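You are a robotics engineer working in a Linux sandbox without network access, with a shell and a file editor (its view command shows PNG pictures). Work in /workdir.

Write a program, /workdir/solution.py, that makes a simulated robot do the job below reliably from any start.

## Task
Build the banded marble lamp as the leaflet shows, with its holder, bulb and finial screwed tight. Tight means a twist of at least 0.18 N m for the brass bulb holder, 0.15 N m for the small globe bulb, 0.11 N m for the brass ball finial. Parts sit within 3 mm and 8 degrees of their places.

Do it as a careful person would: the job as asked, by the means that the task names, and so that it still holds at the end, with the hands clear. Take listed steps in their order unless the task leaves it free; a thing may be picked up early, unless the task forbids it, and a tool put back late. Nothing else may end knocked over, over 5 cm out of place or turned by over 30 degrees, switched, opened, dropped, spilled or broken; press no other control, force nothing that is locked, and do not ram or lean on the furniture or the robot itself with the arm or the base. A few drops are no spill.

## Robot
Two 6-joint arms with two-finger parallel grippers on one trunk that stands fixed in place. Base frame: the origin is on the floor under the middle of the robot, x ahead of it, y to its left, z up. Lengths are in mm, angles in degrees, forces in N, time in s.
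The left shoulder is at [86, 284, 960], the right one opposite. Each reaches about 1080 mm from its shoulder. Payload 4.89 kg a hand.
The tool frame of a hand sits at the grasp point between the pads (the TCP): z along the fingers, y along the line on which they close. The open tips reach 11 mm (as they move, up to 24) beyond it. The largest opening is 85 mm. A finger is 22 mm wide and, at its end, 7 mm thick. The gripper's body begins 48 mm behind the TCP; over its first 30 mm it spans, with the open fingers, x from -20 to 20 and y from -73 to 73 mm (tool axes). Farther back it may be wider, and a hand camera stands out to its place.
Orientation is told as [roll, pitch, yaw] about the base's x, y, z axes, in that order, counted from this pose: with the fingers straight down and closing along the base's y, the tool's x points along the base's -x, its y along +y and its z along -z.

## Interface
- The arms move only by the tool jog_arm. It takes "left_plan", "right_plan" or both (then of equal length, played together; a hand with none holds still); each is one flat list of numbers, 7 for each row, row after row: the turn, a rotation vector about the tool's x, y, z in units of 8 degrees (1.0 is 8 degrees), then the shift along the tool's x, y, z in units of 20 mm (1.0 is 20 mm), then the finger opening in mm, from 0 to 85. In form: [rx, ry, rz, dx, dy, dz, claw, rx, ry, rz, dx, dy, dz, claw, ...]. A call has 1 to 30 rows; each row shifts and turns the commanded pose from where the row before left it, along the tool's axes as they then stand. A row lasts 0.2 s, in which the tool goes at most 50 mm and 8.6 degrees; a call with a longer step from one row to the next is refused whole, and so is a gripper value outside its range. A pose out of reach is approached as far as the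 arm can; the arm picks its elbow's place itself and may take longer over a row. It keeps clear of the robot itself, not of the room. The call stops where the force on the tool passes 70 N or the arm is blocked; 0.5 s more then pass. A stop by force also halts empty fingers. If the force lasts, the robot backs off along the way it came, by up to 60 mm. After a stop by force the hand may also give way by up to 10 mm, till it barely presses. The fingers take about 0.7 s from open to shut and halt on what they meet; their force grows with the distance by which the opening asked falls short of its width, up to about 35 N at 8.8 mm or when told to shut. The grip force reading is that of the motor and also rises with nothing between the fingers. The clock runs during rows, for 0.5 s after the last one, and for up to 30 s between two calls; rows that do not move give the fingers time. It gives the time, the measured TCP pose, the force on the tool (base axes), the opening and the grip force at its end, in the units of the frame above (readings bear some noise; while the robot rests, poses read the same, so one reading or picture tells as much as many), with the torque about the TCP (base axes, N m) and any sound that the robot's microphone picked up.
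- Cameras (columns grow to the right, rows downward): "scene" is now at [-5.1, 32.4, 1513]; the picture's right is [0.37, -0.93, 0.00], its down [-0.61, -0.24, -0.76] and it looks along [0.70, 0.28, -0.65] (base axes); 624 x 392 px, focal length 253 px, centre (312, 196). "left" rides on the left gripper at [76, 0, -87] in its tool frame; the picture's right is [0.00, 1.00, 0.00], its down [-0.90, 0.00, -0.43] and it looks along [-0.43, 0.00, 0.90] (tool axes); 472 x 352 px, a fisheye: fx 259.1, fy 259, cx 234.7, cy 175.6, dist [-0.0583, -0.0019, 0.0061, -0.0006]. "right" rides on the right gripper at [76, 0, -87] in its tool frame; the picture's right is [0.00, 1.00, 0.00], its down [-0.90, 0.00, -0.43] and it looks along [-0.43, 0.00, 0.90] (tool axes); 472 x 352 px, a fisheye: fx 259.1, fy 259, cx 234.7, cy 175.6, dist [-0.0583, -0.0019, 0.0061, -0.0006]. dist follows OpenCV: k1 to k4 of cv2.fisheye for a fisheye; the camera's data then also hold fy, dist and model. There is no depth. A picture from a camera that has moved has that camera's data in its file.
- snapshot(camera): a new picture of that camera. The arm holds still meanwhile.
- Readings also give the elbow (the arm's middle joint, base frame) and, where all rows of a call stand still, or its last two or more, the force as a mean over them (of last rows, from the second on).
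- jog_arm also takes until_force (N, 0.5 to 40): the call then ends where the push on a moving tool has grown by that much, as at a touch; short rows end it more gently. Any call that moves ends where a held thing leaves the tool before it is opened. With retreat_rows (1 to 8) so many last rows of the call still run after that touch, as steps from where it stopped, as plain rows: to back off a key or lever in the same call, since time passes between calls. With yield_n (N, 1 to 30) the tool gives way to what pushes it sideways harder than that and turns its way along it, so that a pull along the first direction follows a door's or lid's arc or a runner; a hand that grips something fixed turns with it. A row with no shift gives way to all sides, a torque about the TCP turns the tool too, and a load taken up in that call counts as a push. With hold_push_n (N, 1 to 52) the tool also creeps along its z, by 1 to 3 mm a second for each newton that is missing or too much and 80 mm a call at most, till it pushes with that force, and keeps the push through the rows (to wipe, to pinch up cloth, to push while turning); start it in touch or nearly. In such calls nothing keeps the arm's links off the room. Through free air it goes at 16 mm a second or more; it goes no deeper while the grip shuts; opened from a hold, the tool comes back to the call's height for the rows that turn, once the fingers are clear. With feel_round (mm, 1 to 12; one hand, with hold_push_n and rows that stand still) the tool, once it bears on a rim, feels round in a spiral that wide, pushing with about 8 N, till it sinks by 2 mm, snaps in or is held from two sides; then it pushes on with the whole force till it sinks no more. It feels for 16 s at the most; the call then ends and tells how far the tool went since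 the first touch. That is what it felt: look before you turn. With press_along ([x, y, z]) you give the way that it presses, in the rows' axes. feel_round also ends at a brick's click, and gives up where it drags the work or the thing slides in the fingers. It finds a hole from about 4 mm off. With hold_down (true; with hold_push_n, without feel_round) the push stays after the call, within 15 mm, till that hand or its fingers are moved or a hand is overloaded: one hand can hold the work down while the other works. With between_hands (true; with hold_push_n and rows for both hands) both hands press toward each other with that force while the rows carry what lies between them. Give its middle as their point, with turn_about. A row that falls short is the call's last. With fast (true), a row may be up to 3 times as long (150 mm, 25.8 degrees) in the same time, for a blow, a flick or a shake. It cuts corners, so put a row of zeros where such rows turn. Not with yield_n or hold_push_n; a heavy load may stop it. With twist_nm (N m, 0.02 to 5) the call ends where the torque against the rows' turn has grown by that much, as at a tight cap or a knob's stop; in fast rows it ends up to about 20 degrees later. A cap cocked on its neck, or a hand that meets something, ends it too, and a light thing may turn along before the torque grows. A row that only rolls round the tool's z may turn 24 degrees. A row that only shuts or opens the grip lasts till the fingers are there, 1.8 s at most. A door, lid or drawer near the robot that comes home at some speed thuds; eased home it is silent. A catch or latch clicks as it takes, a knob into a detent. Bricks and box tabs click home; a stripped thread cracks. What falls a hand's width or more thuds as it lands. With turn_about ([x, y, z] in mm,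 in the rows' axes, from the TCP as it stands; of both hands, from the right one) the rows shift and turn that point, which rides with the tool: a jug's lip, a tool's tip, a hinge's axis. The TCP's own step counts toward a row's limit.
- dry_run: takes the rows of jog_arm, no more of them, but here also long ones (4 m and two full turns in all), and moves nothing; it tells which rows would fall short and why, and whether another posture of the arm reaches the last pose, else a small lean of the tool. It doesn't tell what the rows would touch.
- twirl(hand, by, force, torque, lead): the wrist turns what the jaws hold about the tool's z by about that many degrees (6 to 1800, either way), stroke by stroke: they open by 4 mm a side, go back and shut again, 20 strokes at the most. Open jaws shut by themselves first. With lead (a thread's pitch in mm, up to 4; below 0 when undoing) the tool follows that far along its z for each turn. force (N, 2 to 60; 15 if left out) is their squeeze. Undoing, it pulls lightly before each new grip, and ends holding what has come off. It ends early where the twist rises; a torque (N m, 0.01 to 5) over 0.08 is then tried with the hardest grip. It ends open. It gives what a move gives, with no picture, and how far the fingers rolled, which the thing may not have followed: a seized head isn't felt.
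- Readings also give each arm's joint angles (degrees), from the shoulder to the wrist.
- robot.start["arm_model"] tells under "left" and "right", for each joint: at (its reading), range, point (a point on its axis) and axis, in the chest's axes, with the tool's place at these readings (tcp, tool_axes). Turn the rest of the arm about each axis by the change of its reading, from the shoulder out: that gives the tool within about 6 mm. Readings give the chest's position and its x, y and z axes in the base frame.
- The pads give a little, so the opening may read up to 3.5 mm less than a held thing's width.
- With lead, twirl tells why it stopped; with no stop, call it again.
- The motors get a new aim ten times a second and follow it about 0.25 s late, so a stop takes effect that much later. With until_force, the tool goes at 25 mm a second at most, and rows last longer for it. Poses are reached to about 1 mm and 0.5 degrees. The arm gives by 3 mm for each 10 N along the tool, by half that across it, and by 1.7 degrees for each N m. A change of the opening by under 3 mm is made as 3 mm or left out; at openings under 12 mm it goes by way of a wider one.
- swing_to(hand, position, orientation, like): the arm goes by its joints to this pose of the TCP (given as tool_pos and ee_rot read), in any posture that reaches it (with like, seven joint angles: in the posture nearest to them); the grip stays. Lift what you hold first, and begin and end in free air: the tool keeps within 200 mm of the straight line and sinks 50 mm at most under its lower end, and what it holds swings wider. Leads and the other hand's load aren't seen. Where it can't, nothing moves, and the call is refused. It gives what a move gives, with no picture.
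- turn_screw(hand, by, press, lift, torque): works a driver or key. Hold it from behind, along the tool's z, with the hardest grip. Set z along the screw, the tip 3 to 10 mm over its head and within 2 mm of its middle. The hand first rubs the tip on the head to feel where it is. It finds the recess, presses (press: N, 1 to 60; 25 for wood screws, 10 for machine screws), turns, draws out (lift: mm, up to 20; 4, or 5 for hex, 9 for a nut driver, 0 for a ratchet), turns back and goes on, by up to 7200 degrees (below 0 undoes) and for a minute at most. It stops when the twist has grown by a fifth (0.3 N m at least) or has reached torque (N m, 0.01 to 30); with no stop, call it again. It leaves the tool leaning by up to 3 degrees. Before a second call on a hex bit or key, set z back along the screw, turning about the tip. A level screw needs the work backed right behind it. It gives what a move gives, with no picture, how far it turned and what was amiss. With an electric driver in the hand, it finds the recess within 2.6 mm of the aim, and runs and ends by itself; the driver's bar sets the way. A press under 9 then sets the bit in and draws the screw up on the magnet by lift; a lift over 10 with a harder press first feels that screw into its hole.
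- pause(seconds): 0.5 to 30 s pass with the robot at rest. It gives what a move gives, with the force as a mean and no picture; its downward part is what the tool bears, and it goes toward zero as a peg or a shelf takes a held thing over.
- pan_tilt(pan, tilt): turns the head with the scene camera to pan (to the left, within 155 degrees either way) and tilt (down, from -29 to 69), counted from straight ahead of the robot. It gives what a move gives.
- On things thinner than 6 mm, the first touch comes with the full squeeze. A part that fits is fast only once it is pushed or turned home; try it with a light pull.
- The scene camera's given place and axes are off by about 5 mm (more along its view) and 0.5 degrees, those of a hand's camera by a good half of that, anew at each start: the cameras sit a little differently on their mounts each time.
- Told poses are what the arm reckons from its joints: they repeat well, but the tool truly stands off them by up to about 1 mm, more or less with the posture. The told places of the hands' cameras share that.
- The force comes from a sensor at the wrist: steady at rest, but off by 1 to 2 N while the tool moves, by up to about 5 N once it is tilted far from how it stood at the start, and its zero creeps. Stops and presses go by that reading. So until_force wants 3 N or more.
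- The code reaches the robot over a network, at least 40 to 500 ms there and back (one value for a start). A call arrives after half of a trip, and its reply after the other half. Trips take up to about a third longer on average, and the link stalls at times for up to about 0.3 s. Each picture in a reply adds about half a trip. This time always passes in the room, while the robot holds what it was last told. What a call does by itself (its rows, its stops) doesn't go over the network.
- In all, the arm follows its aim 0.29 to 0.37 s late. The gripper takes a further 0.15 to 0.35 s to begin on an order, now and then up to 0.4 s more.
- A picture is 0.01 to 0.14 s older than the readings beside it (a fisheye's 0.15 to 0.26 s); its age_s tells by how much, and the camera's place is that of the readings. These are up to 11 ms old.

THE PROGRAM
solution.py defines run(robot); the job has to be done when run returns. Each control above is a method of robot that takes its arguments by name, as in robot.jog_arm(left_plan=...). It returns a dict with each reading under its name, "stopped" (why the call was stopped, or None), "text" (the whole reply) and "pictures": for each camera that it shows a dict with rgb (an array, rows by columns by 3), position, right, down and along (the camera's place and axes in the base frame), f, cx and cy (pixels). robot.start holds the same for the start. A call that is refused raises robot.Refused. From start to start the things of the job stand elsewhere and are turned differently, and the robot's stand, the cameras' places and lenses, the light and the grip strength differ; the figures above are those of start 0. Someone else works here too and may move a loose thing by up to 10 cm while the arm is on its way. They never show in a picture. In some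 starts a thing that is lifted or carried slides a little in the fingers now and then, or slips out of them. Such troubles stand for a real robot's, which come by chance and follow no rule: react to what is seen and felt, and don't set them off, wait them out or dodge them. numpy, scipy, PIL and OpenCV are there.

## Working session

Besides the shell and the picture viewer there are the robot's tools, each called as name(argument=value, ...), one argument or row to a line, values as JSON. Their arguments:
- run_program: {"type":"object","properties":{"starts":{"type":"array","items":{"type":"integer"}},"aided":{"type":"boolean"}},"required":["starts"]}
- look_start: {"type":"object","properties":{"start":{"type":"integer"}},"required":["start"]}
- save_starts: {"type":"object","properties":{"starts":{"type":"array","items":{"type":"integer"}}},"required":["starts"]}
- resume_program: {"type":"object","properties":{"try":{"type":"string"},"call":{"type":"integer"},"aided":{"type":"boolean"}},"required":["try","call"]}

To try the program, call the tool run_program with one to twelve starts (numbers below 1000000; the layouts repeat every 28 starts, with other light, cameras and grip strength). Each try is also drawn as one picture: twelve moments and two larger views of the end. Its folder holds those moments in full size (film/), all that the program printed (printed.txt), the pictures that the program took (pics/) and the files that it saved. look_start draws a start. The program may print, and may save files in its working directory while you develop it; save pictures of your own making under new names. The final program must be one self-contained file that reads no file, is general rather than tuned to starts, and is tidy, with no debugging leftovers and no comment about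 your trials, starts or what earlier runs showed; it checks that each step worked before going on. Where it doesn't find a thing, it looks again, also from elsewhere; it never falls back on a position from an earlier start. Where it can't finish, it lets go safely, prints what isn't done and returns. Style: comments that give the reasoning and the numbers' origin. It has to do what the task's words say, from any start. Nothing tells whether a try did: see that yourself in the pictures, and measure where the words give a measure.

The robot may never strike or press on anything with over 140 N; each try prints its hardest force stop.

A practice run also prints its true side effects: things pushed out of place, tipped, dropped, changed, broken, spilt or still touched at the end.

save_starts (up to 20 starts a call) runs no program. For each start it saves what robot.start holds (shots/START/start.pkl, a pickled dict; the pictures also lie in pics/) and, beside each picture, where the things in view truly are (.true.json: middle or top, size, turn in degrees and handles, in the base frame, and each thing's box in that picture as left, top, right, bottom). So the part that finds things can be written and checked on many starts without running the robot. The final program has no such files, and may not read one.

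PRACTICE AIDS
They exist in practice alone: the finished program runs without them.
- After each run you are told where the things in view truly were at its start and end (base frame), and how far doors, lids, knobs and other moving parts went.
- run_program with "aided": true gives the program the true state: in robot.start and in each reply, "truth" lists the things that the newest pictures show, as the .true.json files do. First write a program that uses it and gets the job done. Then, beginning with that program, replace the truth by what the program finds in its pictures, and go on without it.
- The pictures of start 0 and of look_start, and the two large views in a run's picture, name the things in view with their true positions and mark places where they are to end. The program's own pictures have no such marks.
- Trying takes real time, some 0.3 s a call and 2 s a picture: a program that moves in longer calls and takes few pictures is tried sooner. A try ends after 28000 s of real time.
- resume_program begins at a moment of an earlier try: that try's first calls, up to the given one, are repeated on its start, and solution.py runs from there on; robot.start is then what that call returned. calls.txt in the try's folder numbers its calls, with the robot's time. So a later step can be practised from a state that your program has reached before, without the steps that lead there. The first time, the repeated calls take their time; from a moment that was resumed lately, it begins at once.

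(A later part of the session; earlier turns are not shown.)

```bash
cd /workdir; cat src/50_reach* src/60_arm*
```

```text
# ======================================================================================
# Reach and clearance. The link lengths are those of robot.start["arm_model"]; the right
# arm is the left one mirrored.
# ======================================================================================

SIDES = ('left', 'right')
SHOULDER_AT = np.array([60.0, 420.0, 960.0])
UPPER_ARM, FOREARM, WRIST_ASIDE, WRIST_AHEAD, HAND = 425.0, 392.0, 134.0, 100.0, 242.0
# Plans stay inside the told ranges, and away from a stretched elbow or a straight wrist. That
# leaves slack for the corrections that a closer look brings.
JOINTS_LOW = np.array([-120, -82, 18, -54, 24, -164])
JOINTS_HIGH = np.array([120, 100, 152, 261, 156, 164])
SLACK = 10.0
MIRROR = {'left': np.eye(4), 'right': np.diag([1.0, -1, 1, 1])}


def shoulder(side):
    return place(MIRROR[side], SHOULDER_AT)


def joints(side, T, slack=0.0):
    """Joint angles for a tool pose, elbow up, or None if the arm cannot take it."""
    T = MIRROR[side] @ T @ MIRROR[side]
    x, z = T[:3, 0], T[:3, 2]
    wrist = T[:3, 3] - HAND * z - SHOULDER_AT
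    out = np.hypot(wrist[0], wrist[1])
    if out < 2 * WRIST_ASIDE:
        return None
    swing = bearing(wrist) + np.degrees(np.arcsin(WRIST_ASIDE / out))
    ahead = heading(swing)
    lean = np.arctan2(-z @ ahead, -z[2])
    link = np.cos(lean) * ahead - np.sin(lean) * UP
    wrist = wrist - WRIST_AHEAD * link
    a, b = wrist @ ahead, wrist[2]
    cosine = (a * a + b * b - UPPER_ARM ** 2 - FOREARM ** 2) / (2 * UPPER_ARM * FOREARM)
    if abs(cosine) > 1:
        return None
    bend = np.arccos(cosine)
    lift = np.arctan2(a, b) - np.arctan2(FOREARM * np.sin(bend), UPPER_ARM + FOREARM * cosine)
    sway = np.arccos(np.clip(-z @ heading(swing + 90), -1, 1))
    q = np.r_[-swing, np.degrees([lift, bend, lift + bend - lean, sway, np.arctan2(x @ cross(z, link), -x @ link)])]
    return q if (q >= JOINTS_LOW - slack).all() and (q <= JOINTS_HIGH + slack).all() else None


def posture(side, q):
    """The tool's pose at these joint angles, and the arm's axis from the elbow to the gripper."""
    ahead, aside = heading(-q[0]), heading(90 - q[0])
    lift, bend, back, sway, roll = np.radians(q[1:])
    lean = lift + bend - back
    link = np.cos(lean) * ahead - np.sin(lean) * UP
    z = -np.sin(sway) * (np.sin(lean) * ahead + np.cos(lean) * UP) - np.cos(sway) * aside
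    x = np.sin(roll) * cross(z, link) - np.cos(roll) * link
    elbow = SHOULDER_AT + UPPER_ARM * (np.sin(lift) * ahead + np.cos(lift) * UP)
    forearm_end = elbow + FOREARM * (np.sin(lift + bend) * ahead + np.cos(lift + bend) * UP)
    first = forearm_end - WRIST_ASIDE * aside
    second = first + WRIST_AHEAD * link
    T = pose(second + HAND * z, np.column_stack([x, cross(z, x), z]))
    # Each wrist housing juts out beyond its joint.
    bones = np.array([(elbow, forearm_end), (forearm_end + 20 * aside, first), (first - 20 * link, second),
                      (second - 25 * z, second + 105 * z)])
    spine = bones[:, :1] + np.linspace(0, 1, 9)[:, None] * (bones[:, 1:] - bones[:, :1])
    return MIRROR[side] @ T @ MIRROR[side], place(MIRROR[side], spine.reshape(-1, 3))


def strain(q):
    """A cost for reaching far across, and for nearing a stretch, a straight wrist or the end of the roll."""
    return max(0, q[0] - 30) / 6 + max(0, 40 - q[2]) / 12 + max(0, abs(q[4] - 90) - 45) / 15 + max(0, abs(q[5]) - 155) / 15


def hand_down(yaw=0.0, pitch=0.0, roll=0.0):
    """The tool's axes for an orientation as the robot tells it."""
    return turn(UP, yaw) @ turn(Y, pitch) @ turn(X, roll) @ np.diag([-1, 1, -1])


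def spine_of(side, q):
    """Points along the arm and the hand."""
    T, spine = posture(side, q)
    return np.vstack([spine, place(T, [(0, 0, -80), (0, 0, -20), (60, 0, -100)])])


# One arm works at a time. The other waits short of the bench, about where the arms start.
OTHER = {'left': 'right', 'right': 'left'}
PARK = {side: pose(place(MIRROR[side], (500, 500, 1100)), hand_down()) for side in SIDES}
PARKED = {side: spine_of(side, joints(side, PARK[side])) for side in SIDES}


def box(low, high):
    return np.array(list(itertools.product(*zip(low, high))), float)


# Round the points of a spine: the forearm's 66 mm and the wrist housings' 42 mm, with a margin.
ARM_RADII = np.repeat([79.0, 55.0, 55.0, 52.0], 9)


class Hand:
    """The whole hand at one opening. Parts farther from the fingertips get more margin."""

    def __init__(self, opening):
        body = np.vstack([39 * circle(12) + z * UP for z in (-92, -150)])
        bulk = [body, box((-60, -22, -125), (-30, 22, -82)), box((66, -14, -118), (99, 14, -82)),
                box((30, -12, -130), (90, 12, -110))]
        solids = gripper(opening) + [Solid(corners) for corners in bulk]
        margins = [0, 0, 1, 2, 2] * 2 + [2] + [3] * len(bulk)
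        most = max(len(solid.planes) for solid in solids)
        self.planes = np.array([np.resize(solid.planes, (most, 4)) - [0, 0, 0, margin] for solid, margin in zip(solids, margins)])
        self.corners = np.vstack([solid.corners for solid in solids])
        self.margins = np.concatenate([[margin] * len(solid.corners) for solid, margin in zip(solids, margins)])

    def distance(self, points):
        points = points[(abs(points - [15, 0, -60]) < [115, 110, 120]).all(1)]
        if not len(points):
            return 30.0
        return (self.planes[..., :3] @ points.T + self.planes[..., 3:]).max(1).min()


hand_at = functools.cache(Hand)


def bench_gap(T, opening):
    hand = hand_at(round(opening))
    return (place(T, hand.corners)[:, 2] - hand.margins).min() - TABLE


def hand_gap(T, opening, things):
    """The room between the hand and the nearest thing, counted up to 30 mm."""
    hand = hand_at(round(opening))
    corners, centre, gap = place(T, hand.corners), place(T, (15, 0, -60)), 30.0
    for thing in things:
        if np.linalg.norm(thing.middle - centre) < thing.shape.radius + 140:
            near = np.linalg.norm(corners - thing.middle, axis=1) < thing.shape.radius + 15
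            if near.any():
                gap = min(gap, (thing.shape.distance(place(inverse(thing.T), corners[near])) - hand.margins[near]).min())
            gap = min(gap, hand.distance(place(inverse(T) @ thing.T, thing.shape.skin)))
    return gap


def arm_gap(spine, things):
    gap = (spine[:, 2] - ARM_RADII)[spine[:, 0] > GRID_LOW[0]].min(initial=np.inf) - TABLE
    for thing in things:
        near = np.linalg.norm(spine - thing.middle, axis=1) < thing.shape.radius + ARM_RADII + 15
        if near.any():
            points = place(inverse(thing.T), spine[near])
            # Wide faces have no skin points, and planes alone misjudge corners: ask both.
            distances = np.minimum(cdist(points, thing.shape.skin).min(1), 1.4 * thing.shape.distance(points))
            gap = min(gap, (distances - ARM_RADII[near]).min())
    return gap


def load_gap(load, things):
    """The room between a carried thing and the others."""
    return min([30.0] + [-overlap(load, thing) for thing in things])


def free(side, T, opening, things, margin):
    """Whether the arm reaches the pose and everything of it stays that far from the things."""
    q = joints(side, T)
    if q is None or bench_gap(T, opening) < 0.5 or hand_gap(T, opening, things) < margin:
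        return False
    spine = posture(side, q)[1]
    return arm_gap(spine, things) >= 0 and cdist(spine, PARKED[OTHER[side]]).min() > 165


def between(a, b, step=np.inf, degrees=np.inf):
    """Poses on the straight way from a to b, b included, no farther apart than given."""
    by, spin = b[:3, 3] - a[:3, 3], turn_vector(b[:3, :3] @ a[:3, :3].T)
    n = int(max(1, np.ceil(np.linalg.norm(by) / step), np.ceil(np.linalg.norm(spin) / degrees)))
    return [pose(a[:3, 3] + by * k / n, turn(spin, k / n) @ a[:3, :3]) for k in range(1, n + 1)]


def backed(T, by=55.0):
    return shifted(T, -by * T[:3, 2])


def ascent(side, T, height):
    """Poses from T up to a height, drawn toward the shoulder as far as the reach demands; None if out of reach."""
    inward, poses, pull = unit((shoulder(side) - T[:3, 3]) * [1, 1, 0]), [T], 0
    slack = 0 if joints(side, T) is not None else SLACK
    for above in between(T, shifted(T, (height - T[2, 3]) * UP), 20) if height > T[2, 3] else ():
        while joints(side, shifted(above, pull * inward), slack) is None:
            pull += 8
            if pull > 260:
                return None
        poses.append(shifted(above, pull * inward))
    return poses if joints(side, T, SLACK) is not None else None


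def sweep(side, a, b):
    """Poses from a to b with the joints turning evenly, so that the roll never passes its stop."""
    qa, qb = joints(side, a, SLACK), joints(side, b, SLACK)
    n = int(max(1, np.ceil(abs(qb - qa).max() / 8), np.ceil(np.linalg.norm(b[:3, 3] - a[:3, 3]) / 32)))
    poses = []
    for t in np.arange(1, n + 1) / n:
        T = posture(side, qa + t * (qb - qa))[0]
        straight = pose(a[:3, 3] + t * (b[:3, 3] - a[:3, 3]), T[:3, :3])
        poses.append(straight if joints(side, straight, SLACK / 2) is not None else T)
    return poses


def route(side, start, goal, opening, things, other_spine, load=None):
    """A way through free air: up, across at the lowest height that clears everything, and down.

    load is the carried thing's kind and its pose in the tool frame.
    """
    def room(T):
        q = joints(side, T, SLACK)
        if q is None:
            return -np.inf
        spine = posture(side, q)[1]
        gap = min(bench_gap(T, opening), hand_gap(T, opening, things), arm_gap(spine, things) + 10,
                  cdist(spine, other_spine).min() - 130)
        if load is not None:
            carried = Thing(load[0], T @ load[1])
            gap = min(gap, load_gap(carried, things), place(carried.T, carried.shape.corners)[:, 2].min() - TABLE)
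        return gap

    ends = [(T[:3, 3], room(T)) for T in (start, goal)]

    def passes(poses):
        # 15 mm cover the arm's sway and the survey's errors; near its ends a way need be no better than they are.
        return all(room(T) >= min([15.0] + [gap - 2 + np.linalg.norm((T[:3, 3] - p) * [0.1, 0.1, 0.02]) for p, gap in ends
                                            if np.isfinite(gap)]) for T in poses[1::2] + poses[::2])

    heights = np.r_[min(start[2, 3], goal[2, 3]), np.arange(max(start[2, 3], goal[2, 3]), 1290, 35)]
    if load is None and np.linalg.norm((goal - start)[:2, 3]) > 120:
        # A load stays low, in case it falls. An empty hand passes over any loose thing, wherever that now is.
        heights = np.unique(np.maximum(heights, TABLE + ROD_TOP + 35))
    # Under an overhang the hand first has to draw back along its fingers.
    for out, into, height in itertools.product((0, 100), (0, 100), heights):
        up, down = ascent(side, backed(start, out), height), ascent(side, backed(goal, into), height)
        if up and down:
            # Each leg ends with a pose twice, so that the arm, which lags, does not cut the corner.
            poses = (between(start, up[0], 20) if out else []) + up[not out:] + up[-1:] + sweep(side, up[-1], down[-1]) + down[::-1]
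            poses += down[:1] + between(down[0], goal, 20) if into else []
            if passes(poses):
                return poses
    return None


# ======================================================================================
# Moving the arms
# ======================================================================================

class Trouble(Exception):
    """Something did not go as planned; the robot takes stock and tries the step anew."""

    def __init__(self, message, *doubted):
        super().__init__(message)
        for thing in doubted:  # it will be searched for afresh
            thing.doubted = True


class Link:
    """The robot's controls and its latest readings."""

    def __init__(self, robot):
        self.robot, self.reading = robot, robot.start

    def call(self, control, **arguments):
        try:
            self.reading = getattr(self.robot, control)(**arguments)
        except self.robot.Refused as refusal:
            raise Trouble(f'{control} was refused: {refusal}') from None
        return self.reading['stopped']


ROW_SHIFT, ROW_TURN = 48.0, 8.3  # just under a row's limits
TOUCH = 5.0  # N: clear of the force sensor's 1 to 2 N of error while moving


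class Arm:
    def __init__(self, link, side):
        self.link, self.side, self.mount = link, side, Mount()
        self.opening = min(85.0, self.width)  # as asked
        self.held, self.in_hand = None, None  # the carried thing, and its pose in the tool frame
        self.source = None  # how that thing lay before

    @property
    def tool(self):
        reading = self.link.reading
        return pose(reading[self.side + '_tool_pos'], hand_down(*reading[self.side + '_ee_rot'][::-1]))

    @property
    def width(self):
        return self.link.reading[self.side + '_grip_width']

    @property
    def empty(self):
        """Whether the fingers have shut on nothing. On the thinnest part, the shade's curved wall, they read 4 mm."""
        return self.width < 1.2 or 'left the tool' in (self.link.reading.get('stopped') or '')

    @property
    def spine(self):
        return spine_of(self.side, np.delete(self.link.reading[self.side + '_joint angles'], 2))

    def play(self, rows, **options):
        """Run rows of [turn in degrees, shift in mm]; returns why they were stopped, if they were."""
        for first in range(0, len(rows), 30):
            plan = [float(v) for row in rows[first:first + 30] for v in (*row[:3] / 8, *row[3:] / 20, self.opening)]
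            stopped = self.link.call('jog_arm', **{self.side + '_plan': plan}, **options)
            if self.held is not None:
                self.held.T = self.tool @ self.in_hand
                if self.empty:
                    raise Trouble(f'the {self.held.kind} has slipped out')
            if stopped:
                return stopped
        return None

    def rows(self, poses, step, degrees):
        """Rows through the poses, from where the tool is measured to be."""
        rows, at = [], self.tool
        for goal in poses:
            for T in between(at, goal, step, degrees):
                change, at = inverse(at) @ T, T
                rows.append(np.r_[turn_vector(change[:3, :3]), change[:3, 3]])
        return rows

    def follow(self, poses, step=ROW_SHIFT, rest=1):
        """Move through free air; rest is the number of still rows at the end, for the arm to settle."""
        stopped = self.play(self.rows(poses, step, ROW_TURN) + [np.zeros(6)] * rest)
        if stopped:
            raise Trouble(f'the {self.side} arm was stopped: {stopped}')

    def feel(self, T, force=TOUCH, step=5.0):
        """Move straight and slowly till something is touched; returns how far short of T it ended."""
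        way = unit(T[:3, 3] - self.tool[:3, 3])
        stopped = self.play(self.rows([T], step, 2.0), until_force=force)
        if stopped and 'as much as was asked' not in stopped:
            raise Trouble(f'the {self.side} arm was stopped: {stopped}')
        return (T[:3, 3] - self.tool[:3, 3]) @ way

    def feel_round(self, push=8.0):
        """Search in a spiral with the held part, pressing straight down, till it sinks."""
        self.play([np.zeros(6)] * 3, hold_push_n=push, feel_round=3, press_along=list(-self.tool[2, :3]))

    def fingers(self, opening):
        self.opening = opening
        self.play([np.zeros(6)] * 3)

    def twirl(self, by, torque, pitch):
        """Returns how far the fingers rolled, and why they stopped early."""
        stopped = self.link.call('twirl', hand=self.side, by=int(by), force=15, torque=torque, lead=float(np.sign(by) * pitch))
        self.opening = min(85.0, self.width)
        return abs(self.link.reading.get('fingers rolled', 0)), stopped

    def look(self):
        picture = self.link.robot.snapshot(camera=self.side)['pictures'][self.side]
        return View(picture, self.side, self.tool, self.width, self.mount)
```

```bash
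cd /workdir; cat src/70_plan*
```

```text
# ======================================================================================
# Choosing grips, and regrips where one grip cannot both pick a part up and fit it
# ======================================================================================

FIXED = ('leaflet', 'peg board', 'stand')  # these are to stay where they are
LEAN = 90 / 7  # grips are tried in steps of this about the line on which the fingers close
HOVER = 55.0  # height of the last look over a grip: the fingertips then clear all small parts


class Thread:
    """needed is the task's twist. More is asked, but well under what makes the fingers slip or the foot spin."""

    def __init__(self, pitch, needed, asked):
        self.pitch, self.needed, self.asked = pitch, needed, asked


class Step:
    """One picture of the leaflet. Heights are those of the part's underside over the foot's.

    seat: where it ends; meets: where it first touches its partner; rests: where it lies on its
    thread, unscrewed; clears: from where on it can move sideways. leans: the usable grips, best
    first. aside: how far it is held back so that the camera sees the partner past it.
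    """

    def __init__(self, kind, seat, meets, leans, yaws, aside=0.0, clears=None, rests=None, thread=None):
        self.kind, self.seat, self.meets, self.leans, self.yaws, self.aside = kind, seat, meets, leans, yaws, aside
        self.rests, self.thread = seat if rests is None else rests, thread
        # The heights from which the robot looks: when it arrives, and last before the part meets its partner.
        self.halts = [height + 18 for height in (clears, meets) if height]
        # A part is home once it is nearer its rest than the last ledge that could hold it up.
        ledge = SHOULDER if seat < SHOULDER and meets == ROD_TOP else meets
        self.home = self.rests + min(5.0, (ledge - self.rests) / 2)

    def goals(self, base):
        return [base @ pose(self.seat * UP, turn(UP, yaw)) for yaw in self.yaws]

    def stand_off(self, seated, height):
        """The tool's pose for a look before fitting, from its pose with the part seated."""
        return shifted(seated, (height - self.seat) * UP - self.aside * unit(seated[:3, 0] * [1, 1, 0]))


SQUARE, ROUND = range(0, 360, 90), range(0, 360, 30)
# On the rod the hand leans by 39 degrees or more: the rod then passes the palm, and the camera
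# looks straight down on the part. For the lowest block it leans more, to keep the camera off the rod.
STEPS = [
    Step('short block', 26, ROD_TOP, (3, 4), SQUARE, 50),
    Step('band', 58, ROD_TOP, (3, 4), SQUARE, 42),
    Step('thin block', 64, ROD_TOP, (3, 4), SQUARE, 42),
    Step('band', 76, ROD_TOP, (3, 4), SQUARE, 42),
    Step('thin block', 82, ROD_TOP, (3, 4), SQUARE, 42),
    Step('band', 94, ROD_TOP, (3, 4, 2), SQUARE, 42),
    Step('tall block', 100, ROD_TOP, (3, 4, 2), SQUARE, 55),
    Step('saddle', 144, ROD_TOP, (0, 1, 2, -1), SQUARE, 50),
    Step('holder', 150, ROD_TOP, (0,), ROUND, 25, rests=157.5, thread=Thread(1.5, 0.18, 0.27)),
    # The bulb's twist passes through the holder, so that it draws that up once more.
    Step('bulb', 168, 190, (0,), ROUND, 25, rests=178.5, thread=Thread(3.0, 0.15, 0.33)),
    Step('harp', 150, 168, (0,), (0, 180), clears=249),
    Step('shade', 166, 181, (0, 1, -1, 2), range(30, 390, 60), clears=280),
    Step('finial', 268.5, 280, (0,), ROUND, 25, rests=275, thread=Thread(1.0, 0.11, 0.19)),
]

HARP = STEPS[-3]

# The bulb and the harp do not stand by themselves; the stand holds them upright, at these places on it.
# In its spare cup the bulb waits while the hand changes to a grip from above.
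STOWING = {
    'bulb': (Step('bulb', STAND_SEAT, 30, (-3, 4, 3, -4, 5, -2, 2), ROUND), CUP_X),
    'harp': (Step('harp', STAND_SEAT, 30, (3, 4, -3, -4), (0, 180)), SOCKET_X),
}

# Where each part is pinched: the height on its axis, and its width there.
PINCH = {'foot': (125, 12), 'short block': (26, 48), 'band': (3, 43), 'thin block': (6, 40), 'tall block': (33, 52),
         'saddle': (3, 32), 'holder': (30, 30), 'bulb': (GLOBE, 45), 'finial': (KNOB, 27), 'harp': (110, 21), 'shade': (99, 2)}


def pinches(kind, up):
    """Where a part is held for fitting: points, closing directions and widths. All is in the part's frame."""
    centre, width = PINCH[kind][0] * UP, PINCH[kind][1]
    if kind == 'shade':  # by its wall, clear of the spokes
        return [(centre + SHADE_RADIUS * heading(a), heading(a), width) for a in range(0, 360, 20) if a % 120]
    if kind == 'harp':  # off square, so that the camera sees both legs; lying, by its stud
        return [(centre, heading(a), width) for a in (65, 115)] if abs(up[2]) > 0.8 else [((HARP_TOP - 2) * UP, X, 6)]
    if kind in ('holder', 'bulb', 'finial'):
        if abs(up[2]) > 0.8:
            return [(centre, heading(a), width) for a in range(0, 180, 30)]
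        return [(20 * UP if kind == 'holder' else centre, unit(cross(up, UP)), width)]
    return [(centre, direction, width) for direction in ((Y,) if kind == 'saddle' else (X, Y))]


def spare_pinches(kind, up):
    """More places, good only for fetching a part from where it is hard to get at."""
    shape, lying = SHAPES[kind], abs(up[2]) < 0.6
    if kind == 'saddle' and lying:  # by the faces of its plate
        return [(np.array([0, 10 * np.sign(up[1]), SADDLE_PLATE / 2]), UP, SADDLE_PLATE)]
    if kind == 'saddle' and up[2] > 0:  # by a sleeve
        return [(np.array([x, 0, SLEEVE_TOP - 4]), direction, 12) for x in (-SLEEVE_X, SLEEVE_X) for direction in (X, Y)]
    if kind == 'shade':  # less deep, so that the hand can lean farther
        return [(centre + 9 * UP, direction, width) for centre, direction, width in pinches(kind, up)]
    if lying and kind not in ('foot', 'harp'):  # from end to end
        along = unit(UP - up[2] * up)
        low, high = np.sort(shape.corners @ along)[[0, -1]]
        return [(shape.middle + ((low + high) / 2 - shape.middle @ along) * along, along, high - low)]
    return []


def opening_for(width):
    """7 mm to spare on each side; under 12 mm the fingers would go by way of a wider opening."""
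    return min(85.0, max(width + 14, 24))


class Grip:
    def __init__(self, G, lean, width):
        self.G, self.width = G, width  # G: the tool's pose in the part's frame
        self.lean = lean  # in steps from the part's axis; None for a grip that serves no fitting
        self.opening = opening_for(width)


def grips(thing):
    return grips_for(thing.kind, tuple(thing.T[2, :3].round(3)), thing.kind == 'band' and abs(thing.T[2, 3] - TABLE - PEG_SEAT) < 3)


@functools.lru_cache(64)
def grips_for(kind, up, on_peg):
    """Grips from above the bench, each as deep as the part's underside allows."""
    shape, up, found = SHAPES[kind], unit(up), []
    # A plate that leans on something is gripped above its own underside, whatever is beneath it.
    normal = np.sign(up[2]) * UP if abs(up[2]) > 0.75 else up
    across = np.arange(0, 45, 0.5)
    for spare, (centre, line_of_closing, width) in ([(False, pinch) for pinch in pinches(kind, up)]
                                                    + [(True, pinch) for pinch in spare_pinches(kind, up)]):
        # The pads stay above the bench, and above whatever of the part would be in their way when it stands.
        floors = [(normal, (shape.corners @ normal).min() + 1.5), (UP, 1.5)]
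        if on_peg:  # there is room below
            floors = [(UP, -3.0)] * 2
        elif kind == 'harp' and width < 10:
            floors[1] = UP, HARP_HUB[1] + 1.5
        elif kind == 'saddle' and width == 12:
            floors[1] = UP, SADDLE_PLATE + 2.5
        tip = fingertip(width)
        pad = np.array([(x, 0, tip - z) for x in (-PAD_HALF, 0, PAD_HALF) for z in (0, 8, 18, PAD_LENGTH)])
        for axis, lean in itertools.product((line_of_closing, -line_of_closing), range(-13, 15)):
            down = unit(axis * (axis @ up) - up) if abs(axis[2]) > 0.5 else -UP
            R = turn(axis, lean * LEAN) @ np.column_stack([cross(axis, down), axis, down])
            if abs(axis @ up) > 0.6 or R[:, 2] @ up > -0.42:
                continue
            G = pose(centre - (tip - 10) * R[:, 2], R)
            for direction, floor in floors[:2 if R[2, 2] < -0.42 else 1]:
                G = shifted(G, max(0, floor - (place(G, pad) @ direction).min()) * direction)
            widest = width
            if kind in ('short block', 'tall block') and not spare:  # tapered: the widest place under the pad counts
                inside = shape.distance((place(G, pad)[:, None] + across[:, None] * axis).reshape(-1, 3)) < 0
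                widest = 2 * across[inside.reshape(len(pad), -1).any(0)].max(initial=0)
            found.append(Grip(G, None if spare else lean, widest))
    return found


def hover_over(T):
    """Above a gripping pose, along the pads."""
    return shifted(T, HOVER * unit(UP - T[2, 1] * T[:3, 1]))


def but(things, *left_out):
    return [thing for thing in things if thing not in left_out]


def can_grip(side, thing, grip, others, margin=2.5):
    """Whether the open hand gets to a part and away again, there where the part lies."""
    T = thing.T @ grip.G
    if joints(side, hover_over(T)) is None or not free(side, T, grip.opening, others + [thing], 0.5):
        return False
    # What a part rests on is as well known as the part itself, and needs no margin.
    near = [other for other in others if overlap(thing, other) < (-12 if (thing.kind, other.kind) == ('band', 'peg board') else -2)]
    return all(free(side, pose_, grip.opening, near, margin) for pose_ in [T] + between(T, hover_over(T), 28))


def lifts_off(thing, others):
    """Whether nothing lies on the part."""
    others = [other for other in others if other.kind not in FIXED]
    return all(load_gap(Thing(thing.kind, shifted(thing.T, lift * UP)), others) > -2.5 for lift in (6, 12, 20))


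class Planner:
    """Plans for one part among the other things. A plan is a list of (side, grip, where it is put)."""

    def __init__(self, others, bench, step=None, base=None, away=(), shunned=(), later=None):
        self.others, self.bench, self.step, self.base = others, bench, step, base
        self.later = others if later is None else later  # the other things by the time that the part is fitted
        self.shunned = shunned  # poses of the tool at which something went wrong
        # Points, and how far from them things had better be put down.
        self.away = list(away) + [(T[:3, 3], 60) for T in shunned]
        self.fittings, self.last_spots = {}, None

    def qualms(self, T):
        """A cost for trying again what has gone wrong at this pose or just over it."""
        return 4 * sum(np.allclose(T[:3, 3], S[:3, 3], atol=HOVER + 10) and np.trace(T[:3, :3].T @ S[:3, :3]) > 2.97
                       for S in self.shunned)

    def picks(self, thing, leans=None):
        """Reachable grips with their cost, cheapest first; clearance is checked when they are drawn."""
        options = []
        for grip in grips(thing):
            for side in SIDES if leans is None or grip.lean in leans else ():
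                T = thing.T @ grip.G
                q = joints(side, T)
                if q is not None:
                    # With the camera under the hand, or the hand very flat, there is little to see by.
                    awkward = int(T[2, 0] < -0.1) + int(T[2, 2] > -0.6) + 1.5 * (grip.lean is None)
                    options.append((strain(q) + awkward + self.qualms(T), side, grip))
        return sorted(options, key=lambda option: option[0])

    def fitting(self, side, grip):
        """The best of the part's equivalent goals for this grip, with its cost."""
        key = side, grip.G.round(1).tobytes()
        if key not in self.fittings:
            step, options = self.step, []
            for goal in step.goals(self.base):
                T = goal @ grip.G
                poses = [T, backed(T), shifted(T, (step.halts[0] - step.seat) * UP), step.stand_off(T, step.halts[0])]
                angles = [joints(side, pose_) for pose_ in poses]
                if all(q is not None for q in angles):
                    # Twirling needs room for the roll to go either way.
                    roll = abs(angles[0][5]) / 60 if step.yaws is ROUND else 0
                    options.append((max(map(strain, angles)) + roll + self.qualms(poses[-1]), goal, poses))
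            self.fittings[key] = next(((cost, goal) for cost, goal, poses in sorted(options, key=lambda o: o[0])
                                       if all(free(side, T, grip.opening, self.later, 0.5) for T in poses)), None)
        return self.fittings[key]

    def direct(self, thing):
        best = np.inf, None
        for cost, side, grip in self.picks(thing, self.step.leans):
            cost += 0.7 * self.step.leans.index(grip.lean)
            if cost < best[0] and can_grip(side, thing, grip, self.later) and self.fitting(side, grip):
                more, goal = self.fitting(side, grip)
                best = min(best, (cost + more, [(side, grip, goal)]), key=lambda option: option[0])
        return best[1]

    def spots(self, thing):
        """Open places on the bench, those within easy reach of both arms first."""
        room = room_map(self.bench, self.others + self.later)
        cells = np.argwhere(room[::4, ::4] > min(thing.shape.radius, SHADE_RADIUS) + 18) * 4
        places = np.column_stack([GRID_LOW + CELL * cells, np.zeros(len(cells))])
        reach = np.sort([np.linalg.norm((places - shoulder(side))[:, :2], axis=1) for side in SIDES], axis=0)
        worth = np.minimum(room[tuple(cells.T)], 120) - np.maximum(reach[0] - 800, 0) - 0.25 * np.maximum(reach[1] - 840, 0)
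        for point, distance in self.away:
            worth -= 3 * np.maximum(distance - np.linalg.norm((places - point)[:, :2], axis=1), 0)
        found = []
        while len(found) < 16 and worth.max(initial=-np.inf) > -300:
            found.append(places[worth.argmax()])
            worth[np.linalg.norm(places - found[-1], axis=1) < 70] = -np.inf
        return found

    def usable_picks(self, thing):
        return [(cost, side, grip) for cost, side, grip in self.picks(thing) if can_grip(side, thing, grip, self.others)]

    def placings(self, kind, picks, ups, spots):
        """For each spot, a way to put the part there by one of the picks, with one of the given sides up."""
        for up in ups:
            rest, options = Rest(kind, up, 360).T, []
            for cost, side, grip in picks:
                tool = rest @ grip.G
                if abs(tool[2, 1]) < 0.3 and tool[2, 2] < -0.42 and bench_gap(tool, grip.opening) > 0.5:
                    options.append((cost + 2 * (1 + tool[2, 2]) + (tool[2, 0] < -0.1), side, grip))
            options.sort(key=lambda option: option[0])
            options = [option for side in SIDES for option in [option for option in options if option[1] == side][:4]]
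            options.sort(key=lambda option: option[0])
            for spot in spots:
                for off, (_, side, grip) in itertools.product((0, 45, -45, 90, -90, 135, -135, 180), options):
                    yaw = bearing(spot - shoulder(side)) + off + 20 - bearing(cross(UP, (rest @ grip.G)[:3, 1]))
                    there = Thing(kind, shifted(turned(rest, turn(UP, yaw), np.zeros(3)), spot))
                    T = there.T @ grip.G
                    if joints(side, backed(T)) is not None and not self.qualms(T) and can_grip(side, there, grip, self.others, 8):
                        yield side, grip, there
                        break

    def pushes(self, thing):
        """Ways to push a part to where it can be gripped: the side, and the shut hand's first and last pose."""
        edge, ends = room_map(self.bench, []), []
        squeeze = min(load_gap(thing, self.others), 0) - 1.5  # it may touch, or seem to cut into, what it lies against
        for way in map(heading, range(0, 360, 20)):
            for far in range(15, 125, 15):
                there = Thing(thing.kind, shifted(thing.T, far * way))
                gap = load_gap(there, self.others)
                if gap < squeeze or edge[cell_on_grid(there.middle)] < thing.shape.radius + 10:
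                    break
                if far % 30 == 0:
                    ends.append((far / 6 - gap, way, far, there))
        lowest = max(place(thing.T, thing.shape.corners)[:, 2].min() - TABLE, 0) + 2.5
        hands = [turn(heading(toward), lean) @ hand_down(yaw) for lean in (0, 25, 50) for toward in range(0, 360 if lean else 1, 45)
                 for yaw in range(0, 360, 45)]
        for _, way, far, there in sorted(ends, key=lambda end: end[0])[:14]:
            if not any(can_grip(side, there, grip, self.others) for _, side, grip in self.picks(there)):
                continue
            for R, side in itertools.product(hands, SIDES):
                T = pose(thing.middle - fingertip(0) * R[:, 2], R)
                T = shifted(T, (lowest - bench_gap(T, 0)) * UP)
                behind = between(T, shifted(T, -110 * way), 5) if joints(side, T) is not None else ()
                for first in itertools.islice((T for T in behind if hand_gap(T, 0, [thing]) > 5), 1):
                    last = shifted(first, (far + 6) * way)
                    if (not self.qualms(first) and all(free(side, T, 0, self.others, 2) for T in [first] + between(first, last, 25))
                            and all(free(side, backed(T), 0, self.others, 6) for T in (first, last))):
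                        yield side, first, last

    def plan(self, thing, regrips):
        if not regrips:
            return self.direct(thing)
        picks = self.usable_picks(thing)
        if picks and self.last_spots is None:
            # The last regrip is worth trying only where the upright part can then be had for fitting.
            self.last_spots = list(itertools.islice((spot for spot in self.spots(thing) if thing.kind in STOWING
                                                     or self.direct(Thing(thing.kind, pose(spot + TABLE * UP)))), 6))
        if picks and self.last_spots:
            ups, spots = (ways_up(thing), self.spots(thing)[:6]) if regrips > 1 else (ways_up(thing)[:1], self.last_spots)
            for side, grip, there in self.placings(thing.kind, picks, ups, spots):
                rest = self.plan(there, regrips - 1)
                if rest:
                    return [(side, grip, there.T)] + rest
        return None


def ways_up(thing):
    """The sides of a part that can be up when it is put down: upright first, then on the way to that."""
    upright = [] if thing.kind in STOWING else [UP]
    if thing.kind not in ON_ITS_SIDE:
        return upright
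    across = {'saddle': (0, 180), 'harp': (90, 270), 'short block': SQUARE, 'tall block': SQUARE}
    return upright + [tipped(ON_ITS_SIDE[thing.kind], heading(yaw)) for yaw in across.get(thing.kind, [bearing(thing.T[2, :3])])]


def footprint(thing):
    return cv2.convexHull(cell_of(place(thing.T, thing.shape.corners))[:, ::-1].astype(np.int32))


def room_map(bench, things):
    """For each cell, the distance to the nearest thing or to the bench's edge."""
    bare = bench.copy()
    for thing in things:
        cv2.fillConvexPoly(bare, footprint(thing), 0)
    return CELL * cv2.distanceTransform(bare, cv2.DIST_L2, 5)
```

```bash
cd /workdir; cat src/80_shop*
```

```text
# ======================================================================================
# What the robot knows of the bench, and how it looks at it
# ======================================================================================

# x, y, pitch and yaw of the hand for the overview. Every place within reach is seen from at
# least three sides, and 300 mm over the bench the hand clears all that stands on it at first.
OVERVIEW = {
    'left': [(700, 660, 0, 0), (800, 620, -10, -70), (870, 420, -8, 0), (700, 400, 0, 0), (790, 300, -5, 90),
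             (820, 170, -10, -10), (680, 150, 0, 0)],
    'right': [(680, 60, 0, 0), (830, -30, -18, 15), (790, -60, -12, -80), (680, -200, 0, 0), (860, -230, -8, 0),
              (790, -280, 0, 80)],
}
CLOSE_REACHES = (8, 5, 3, 2, 1.2)  # px: a close picture shows the survey's 2 to 3 mm of error larger
PRESENT = 0.3  # close up, a thing in its place scores 0.4 to 0.85, and an empty place under 0.2
LEANING = (8, 8, 0.7, 1.5, 1.5, 8)  # one picture tells little of height and tilt, so these stay near what is known
# On the lamp the saddle can turn a little about the rod, and the harp rocks in its sleeves.
PLAY = {'saddle': (0.05, 0.05, 0.02, 0.02, 0.02, 3), 'harp': (0.2, 0.2, 0.02, 1.5, 0.2, 0.2)}


def viewpoints(point, distance, things, count):
    """Poses from which a hand camera sees a point from different sides."""
    options = []
    for side, yaw, lean in itertools.product(SIDES, range(0, 360, 30), (0, 20, 40)):
        outward = unit((point - shoulder(side)) * [1, 1, 0])
        R = turn(cross(outward, UP), lean) @ hand_down(yaw)
        T = pose(point - R @ place(CAMERA, distance * UP), R)
        q, sight = joints(side, T), R @ CAMERA[:3, 2]
        if q is not None and sight[2] < -0.6:
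            options.append((strain(q) + lean / 40 + q[0] / 40, side, T, sight))
    chosen = []
    while options and len(chosen) < count:
        # A second picture is worth most from a new direction, and quickest with the same arm.
        options.sort(key=lambda o: o[0] + sum(max(0, 55 - angle(o[3], c[3])) / 12 + (o[1] != c[1]) for c in chosen))
        _, side, T, _ = option = options.pop(0)
        eye = place(T, CAMERA[:3, 3])
        hidden = any(solid.hides(place(inverse(thing.T), [point]), place(inverse(thing.T), eye), 3.0)[0]
                     for thing in things if np.linalg.norm(thing.middle - point) > 25 for solid in thing.shape.solids)
        if not hidden and bench_gap(T, 85) > 55 and free(side, T, 85, things, 15):
            chosen.append(option)
    return [(side, T) for _, side, T, _ in chosen]


def grooves(holder, view):
    """The ripple in brightness along the holder's upper half less that along its lower half."""
    eye = place(inverse(holder.T), view.T[:3, 3])
    heights = np.arange(5, 35.1, 0.25)
    skin = np.array([15 * heading(bearing(eye) + a) + heights[:, None] * UP for a in range(-50, 51, 10)])
    profile = view.sample(view.rgb.astype(np.float32), view.project(place(holder.T, skin))).mean(-1)
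    # The grooves are 3 mm apart, which is 12 samples: the difference of two blurs passes that.
    ripple = abs(cv2.GaussianBlur(profile, (9, 1), 1.5) - cv2.GaussianBlur(profile, (31, 1), 6))
    return ripple[:, (heights > 22) & (heights < 33)].mean() - ripple[:, (heights > 7) & (heights < 18)].mean()


class Workshop:
    def __init__(self, robot):
        self.link = Link(robot)
        self.arms = {side: Arm(self.link, side) for side in SIDES}
        self.things = []  # all that is known to be on the bench or in a hand
        self.lamp = []  # the foot and the parts fitted to it, in order
        self.bench = None
        self.shunned = []  # poses of the tool at which something went wrong

    def loose(self, kind=None):
        return [thing for thing in but(self.things, *self.lamp) if kind in (None, thing.kind)]

    def travel(self, arm, T):
        load = None if arm.held is None else (arm.held.kind, arm.in_hand)
        way = route(arm.side, arm.tool, T, arm.opening if load is None else arm.width + 4, but(self.things, arm.held),
                    self.arms[OTHER[arm.side]].spine, load)
        if way is None:
            self.shunned.append(T)
            raise Trouble(f'the {arm.side} arm finds no free way')
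        arm.follow(way, rest=2)

    def park(self, arm):
        if np.linalg.norm(arm.tool[:3, 3] - PARK[arm.side][:3, 3]) > 20:
            self.travel(arm, PARK[arm.side])

    def go(self, arm, T):
        self.park(self.arms[OTHER[arm.side]])
        self.travel(arm, T)

    def views_from(self, poses):
        """Pictures from those of the poses that can be got to."""
        views = []
        for side, T in poses:
            arm = self.arms[side]
            try:
                self.go(arm, T)
            except Trouble:
                continue
            if arm.opening < 85:  # wide open, the fingers hide the least
                arm.fingers(85)
            views.append(arm.look())
        return views

    def overview(self):
        poses = []
        for side in SIDES:
            for x, y, pitch, yaw in OVERVIEW[side]:
                heights = (pose((x, y, TABLE + z), hand_down(yaw, pitch)) for z in (300, 330, 360))
                poses += [(side, T) for T in heights if free(side, T, 85, self.things, 25)][:1]
        return self.views_from(poses)

    def survey(self):
        """Look the whole bench over: keep what is where it was, and search for the rest."""
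        views, first = self.overview(), self.bench is None
        if first:
            calibrate([], views, (5, 4, 2))
        ground = Ground(views)
        if first:
            self.bench = ground.bench
        if len(self.lamp) == 1:  # a bare foot is set up anew, wherever it now stands
            self.lamp = []
        self.things = self.lamp + [thing for thing in self.loose()
                                   if not thing.doubted and (settle(thing, views, self.things) or 0) > TRUSTED]
        if self.lamp:
            self.find_lamp(ground)
        take_stock(ground, self.things)
        if first:
            calibrate([thing for thing in self.things if thing.kind != 'leaflet'], views, (2, 1.5))

    def find_lamp(self, ground):
        """The lamp, as far as it is built, is where it was or else where the bench shows a foot."""
        foot = self.lamp[0]
        on_foot = [inverse(foot.T) @ part.T for part in self.lamp]
        guesses = ground.guesses('foot', USUAL_RESTS['foot'], ground.covered(self.loose()), 3)
        places = [foot.T] + [max((guess.T @ pose(R=turn(UP, yaw)) for yaw in SQUARE), key=lambda T: T[:3, 0] @ foot.T[:3, 0])
                             for guess in guesses]
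        trials = [[Thing(part.kind, T @ local) for part, local in zip(self.lamp, on_foot)] for T in places]
        best = max(trials, key=lambda trial: fit(trial, best_views(trial[0], ground.views), trial + self.loose()) or 0)
        for part, found in zip(self.lamp, best):
            part.T = found.T

    def confirm(self, group, views):
        """Correct the place of things that stand together from close pictures, which must show them."""
        before = [thing.T for thing in group]
        fit(group, views, self.things, RESTING if group[0].level else LEANING, CLOSE_REACHES)
        score = merit(group[0], views, self.things) if len(group) == 1 else support(group, views, self.things)
        if (score or 0) < PRESENT:
            for thing, T in zip(group, before):
                thing.T = T
            raise Trouble(f'the {group[0].kind} is not seen where it was', group[0])
        for i, thing in enumerate(group):
            if i and thing.kind in PLAY:
                fit(group[i:], views, self.things, PLAY[thing.kind], CLOSE_REACHES[1:], thing.T)

    def vanished(self, view, but_for):
        """Loose things that this picture should show well, and does not."""
        near = [thing for thing in but(self.loose(), *but_for) if thing.kind != 'leaflet' and best_views(thing, [view])
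                and np.linalg.norm(thing.middle - view.T[:3, 3]) < 300 + thing.shape.radius]
        shares = [(thing, support([thing], [view], self.things)) for thing in near]
        return [thing for thing, share in shares if share is not None and share < 0.15]

    def inspect(self, thing):
        """Two close pictures settle a part's tilt, and which end of the holder is which."""
        if thing.inspected or thing.level and thing.kind != 'holder':
            return
        views = self.views_from(viewpoints(thing.middle, 175, self.things, 2))
        if not thing.level:
            fit([thing], views, self.things, FREE, CLOSE_REACHES)
        self.confirm([thing], views)
        if thing.kind == 'holder' and sum(grooves(thing, view) for view in views) < 0:
            thing.T = thing.T @ pose(2 * thing.shape.middle, turn(X, 180))
        thing.inspected = True

    def see_held(self, arm, view):
        """Find how the part lies between the pads. They leave it free to slide along them and to pivot."""
        frame = view.tool @ pose((fingertip(arm.width) - 10) * UP)
        spread = (3, 0.4, 3, 0.3, 1.5, 0.3)
        if arm.held.kind in ('bulb', 'finial'):
            # A ball can also swivel, but that shows only from the side: from above it hides its stem.
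            swivel = 3 if angle(view.T[:3, 2], -arm.held.T[:3, 2]) > 45 else 0.15
            spread = spread[:3] + (swivel,) * 3
        elif arm.held.kind in ('harp', 'shade'):  # held by a small round hub, or by a thin wall
            spread = spread[:3] + (1.5,) * 3
        # A part that slides goes down, mostly along the camera's line of sight, where a fit alone would not follow it.
        part, others, down = arm.held, but(self.things, arm.held), unit(view.tool[2, 1] * view.tool[:3, 1] - UP)
        most = place(part.T, part.shape.corners)[:, 2].max() - frame[2, 3] + 14
        trials = [Thing(part.kind, shifted(part.T, slide * down)) for slide in np.arange(0, max(most, 1), 4)]
        for trial in trials:
            trial.score = (fit([trial], [view], others, spread, CLOSE_REACHES, frame) or 0) - 0.04 * (trial is not trials[0])
        best = max(trials, key=lambda trial: trial.score)
        if best.score > PRESENT:
            part.T, arm.in_hand = best.T, inverse(view.tool) @ best.T
        return best.score
```

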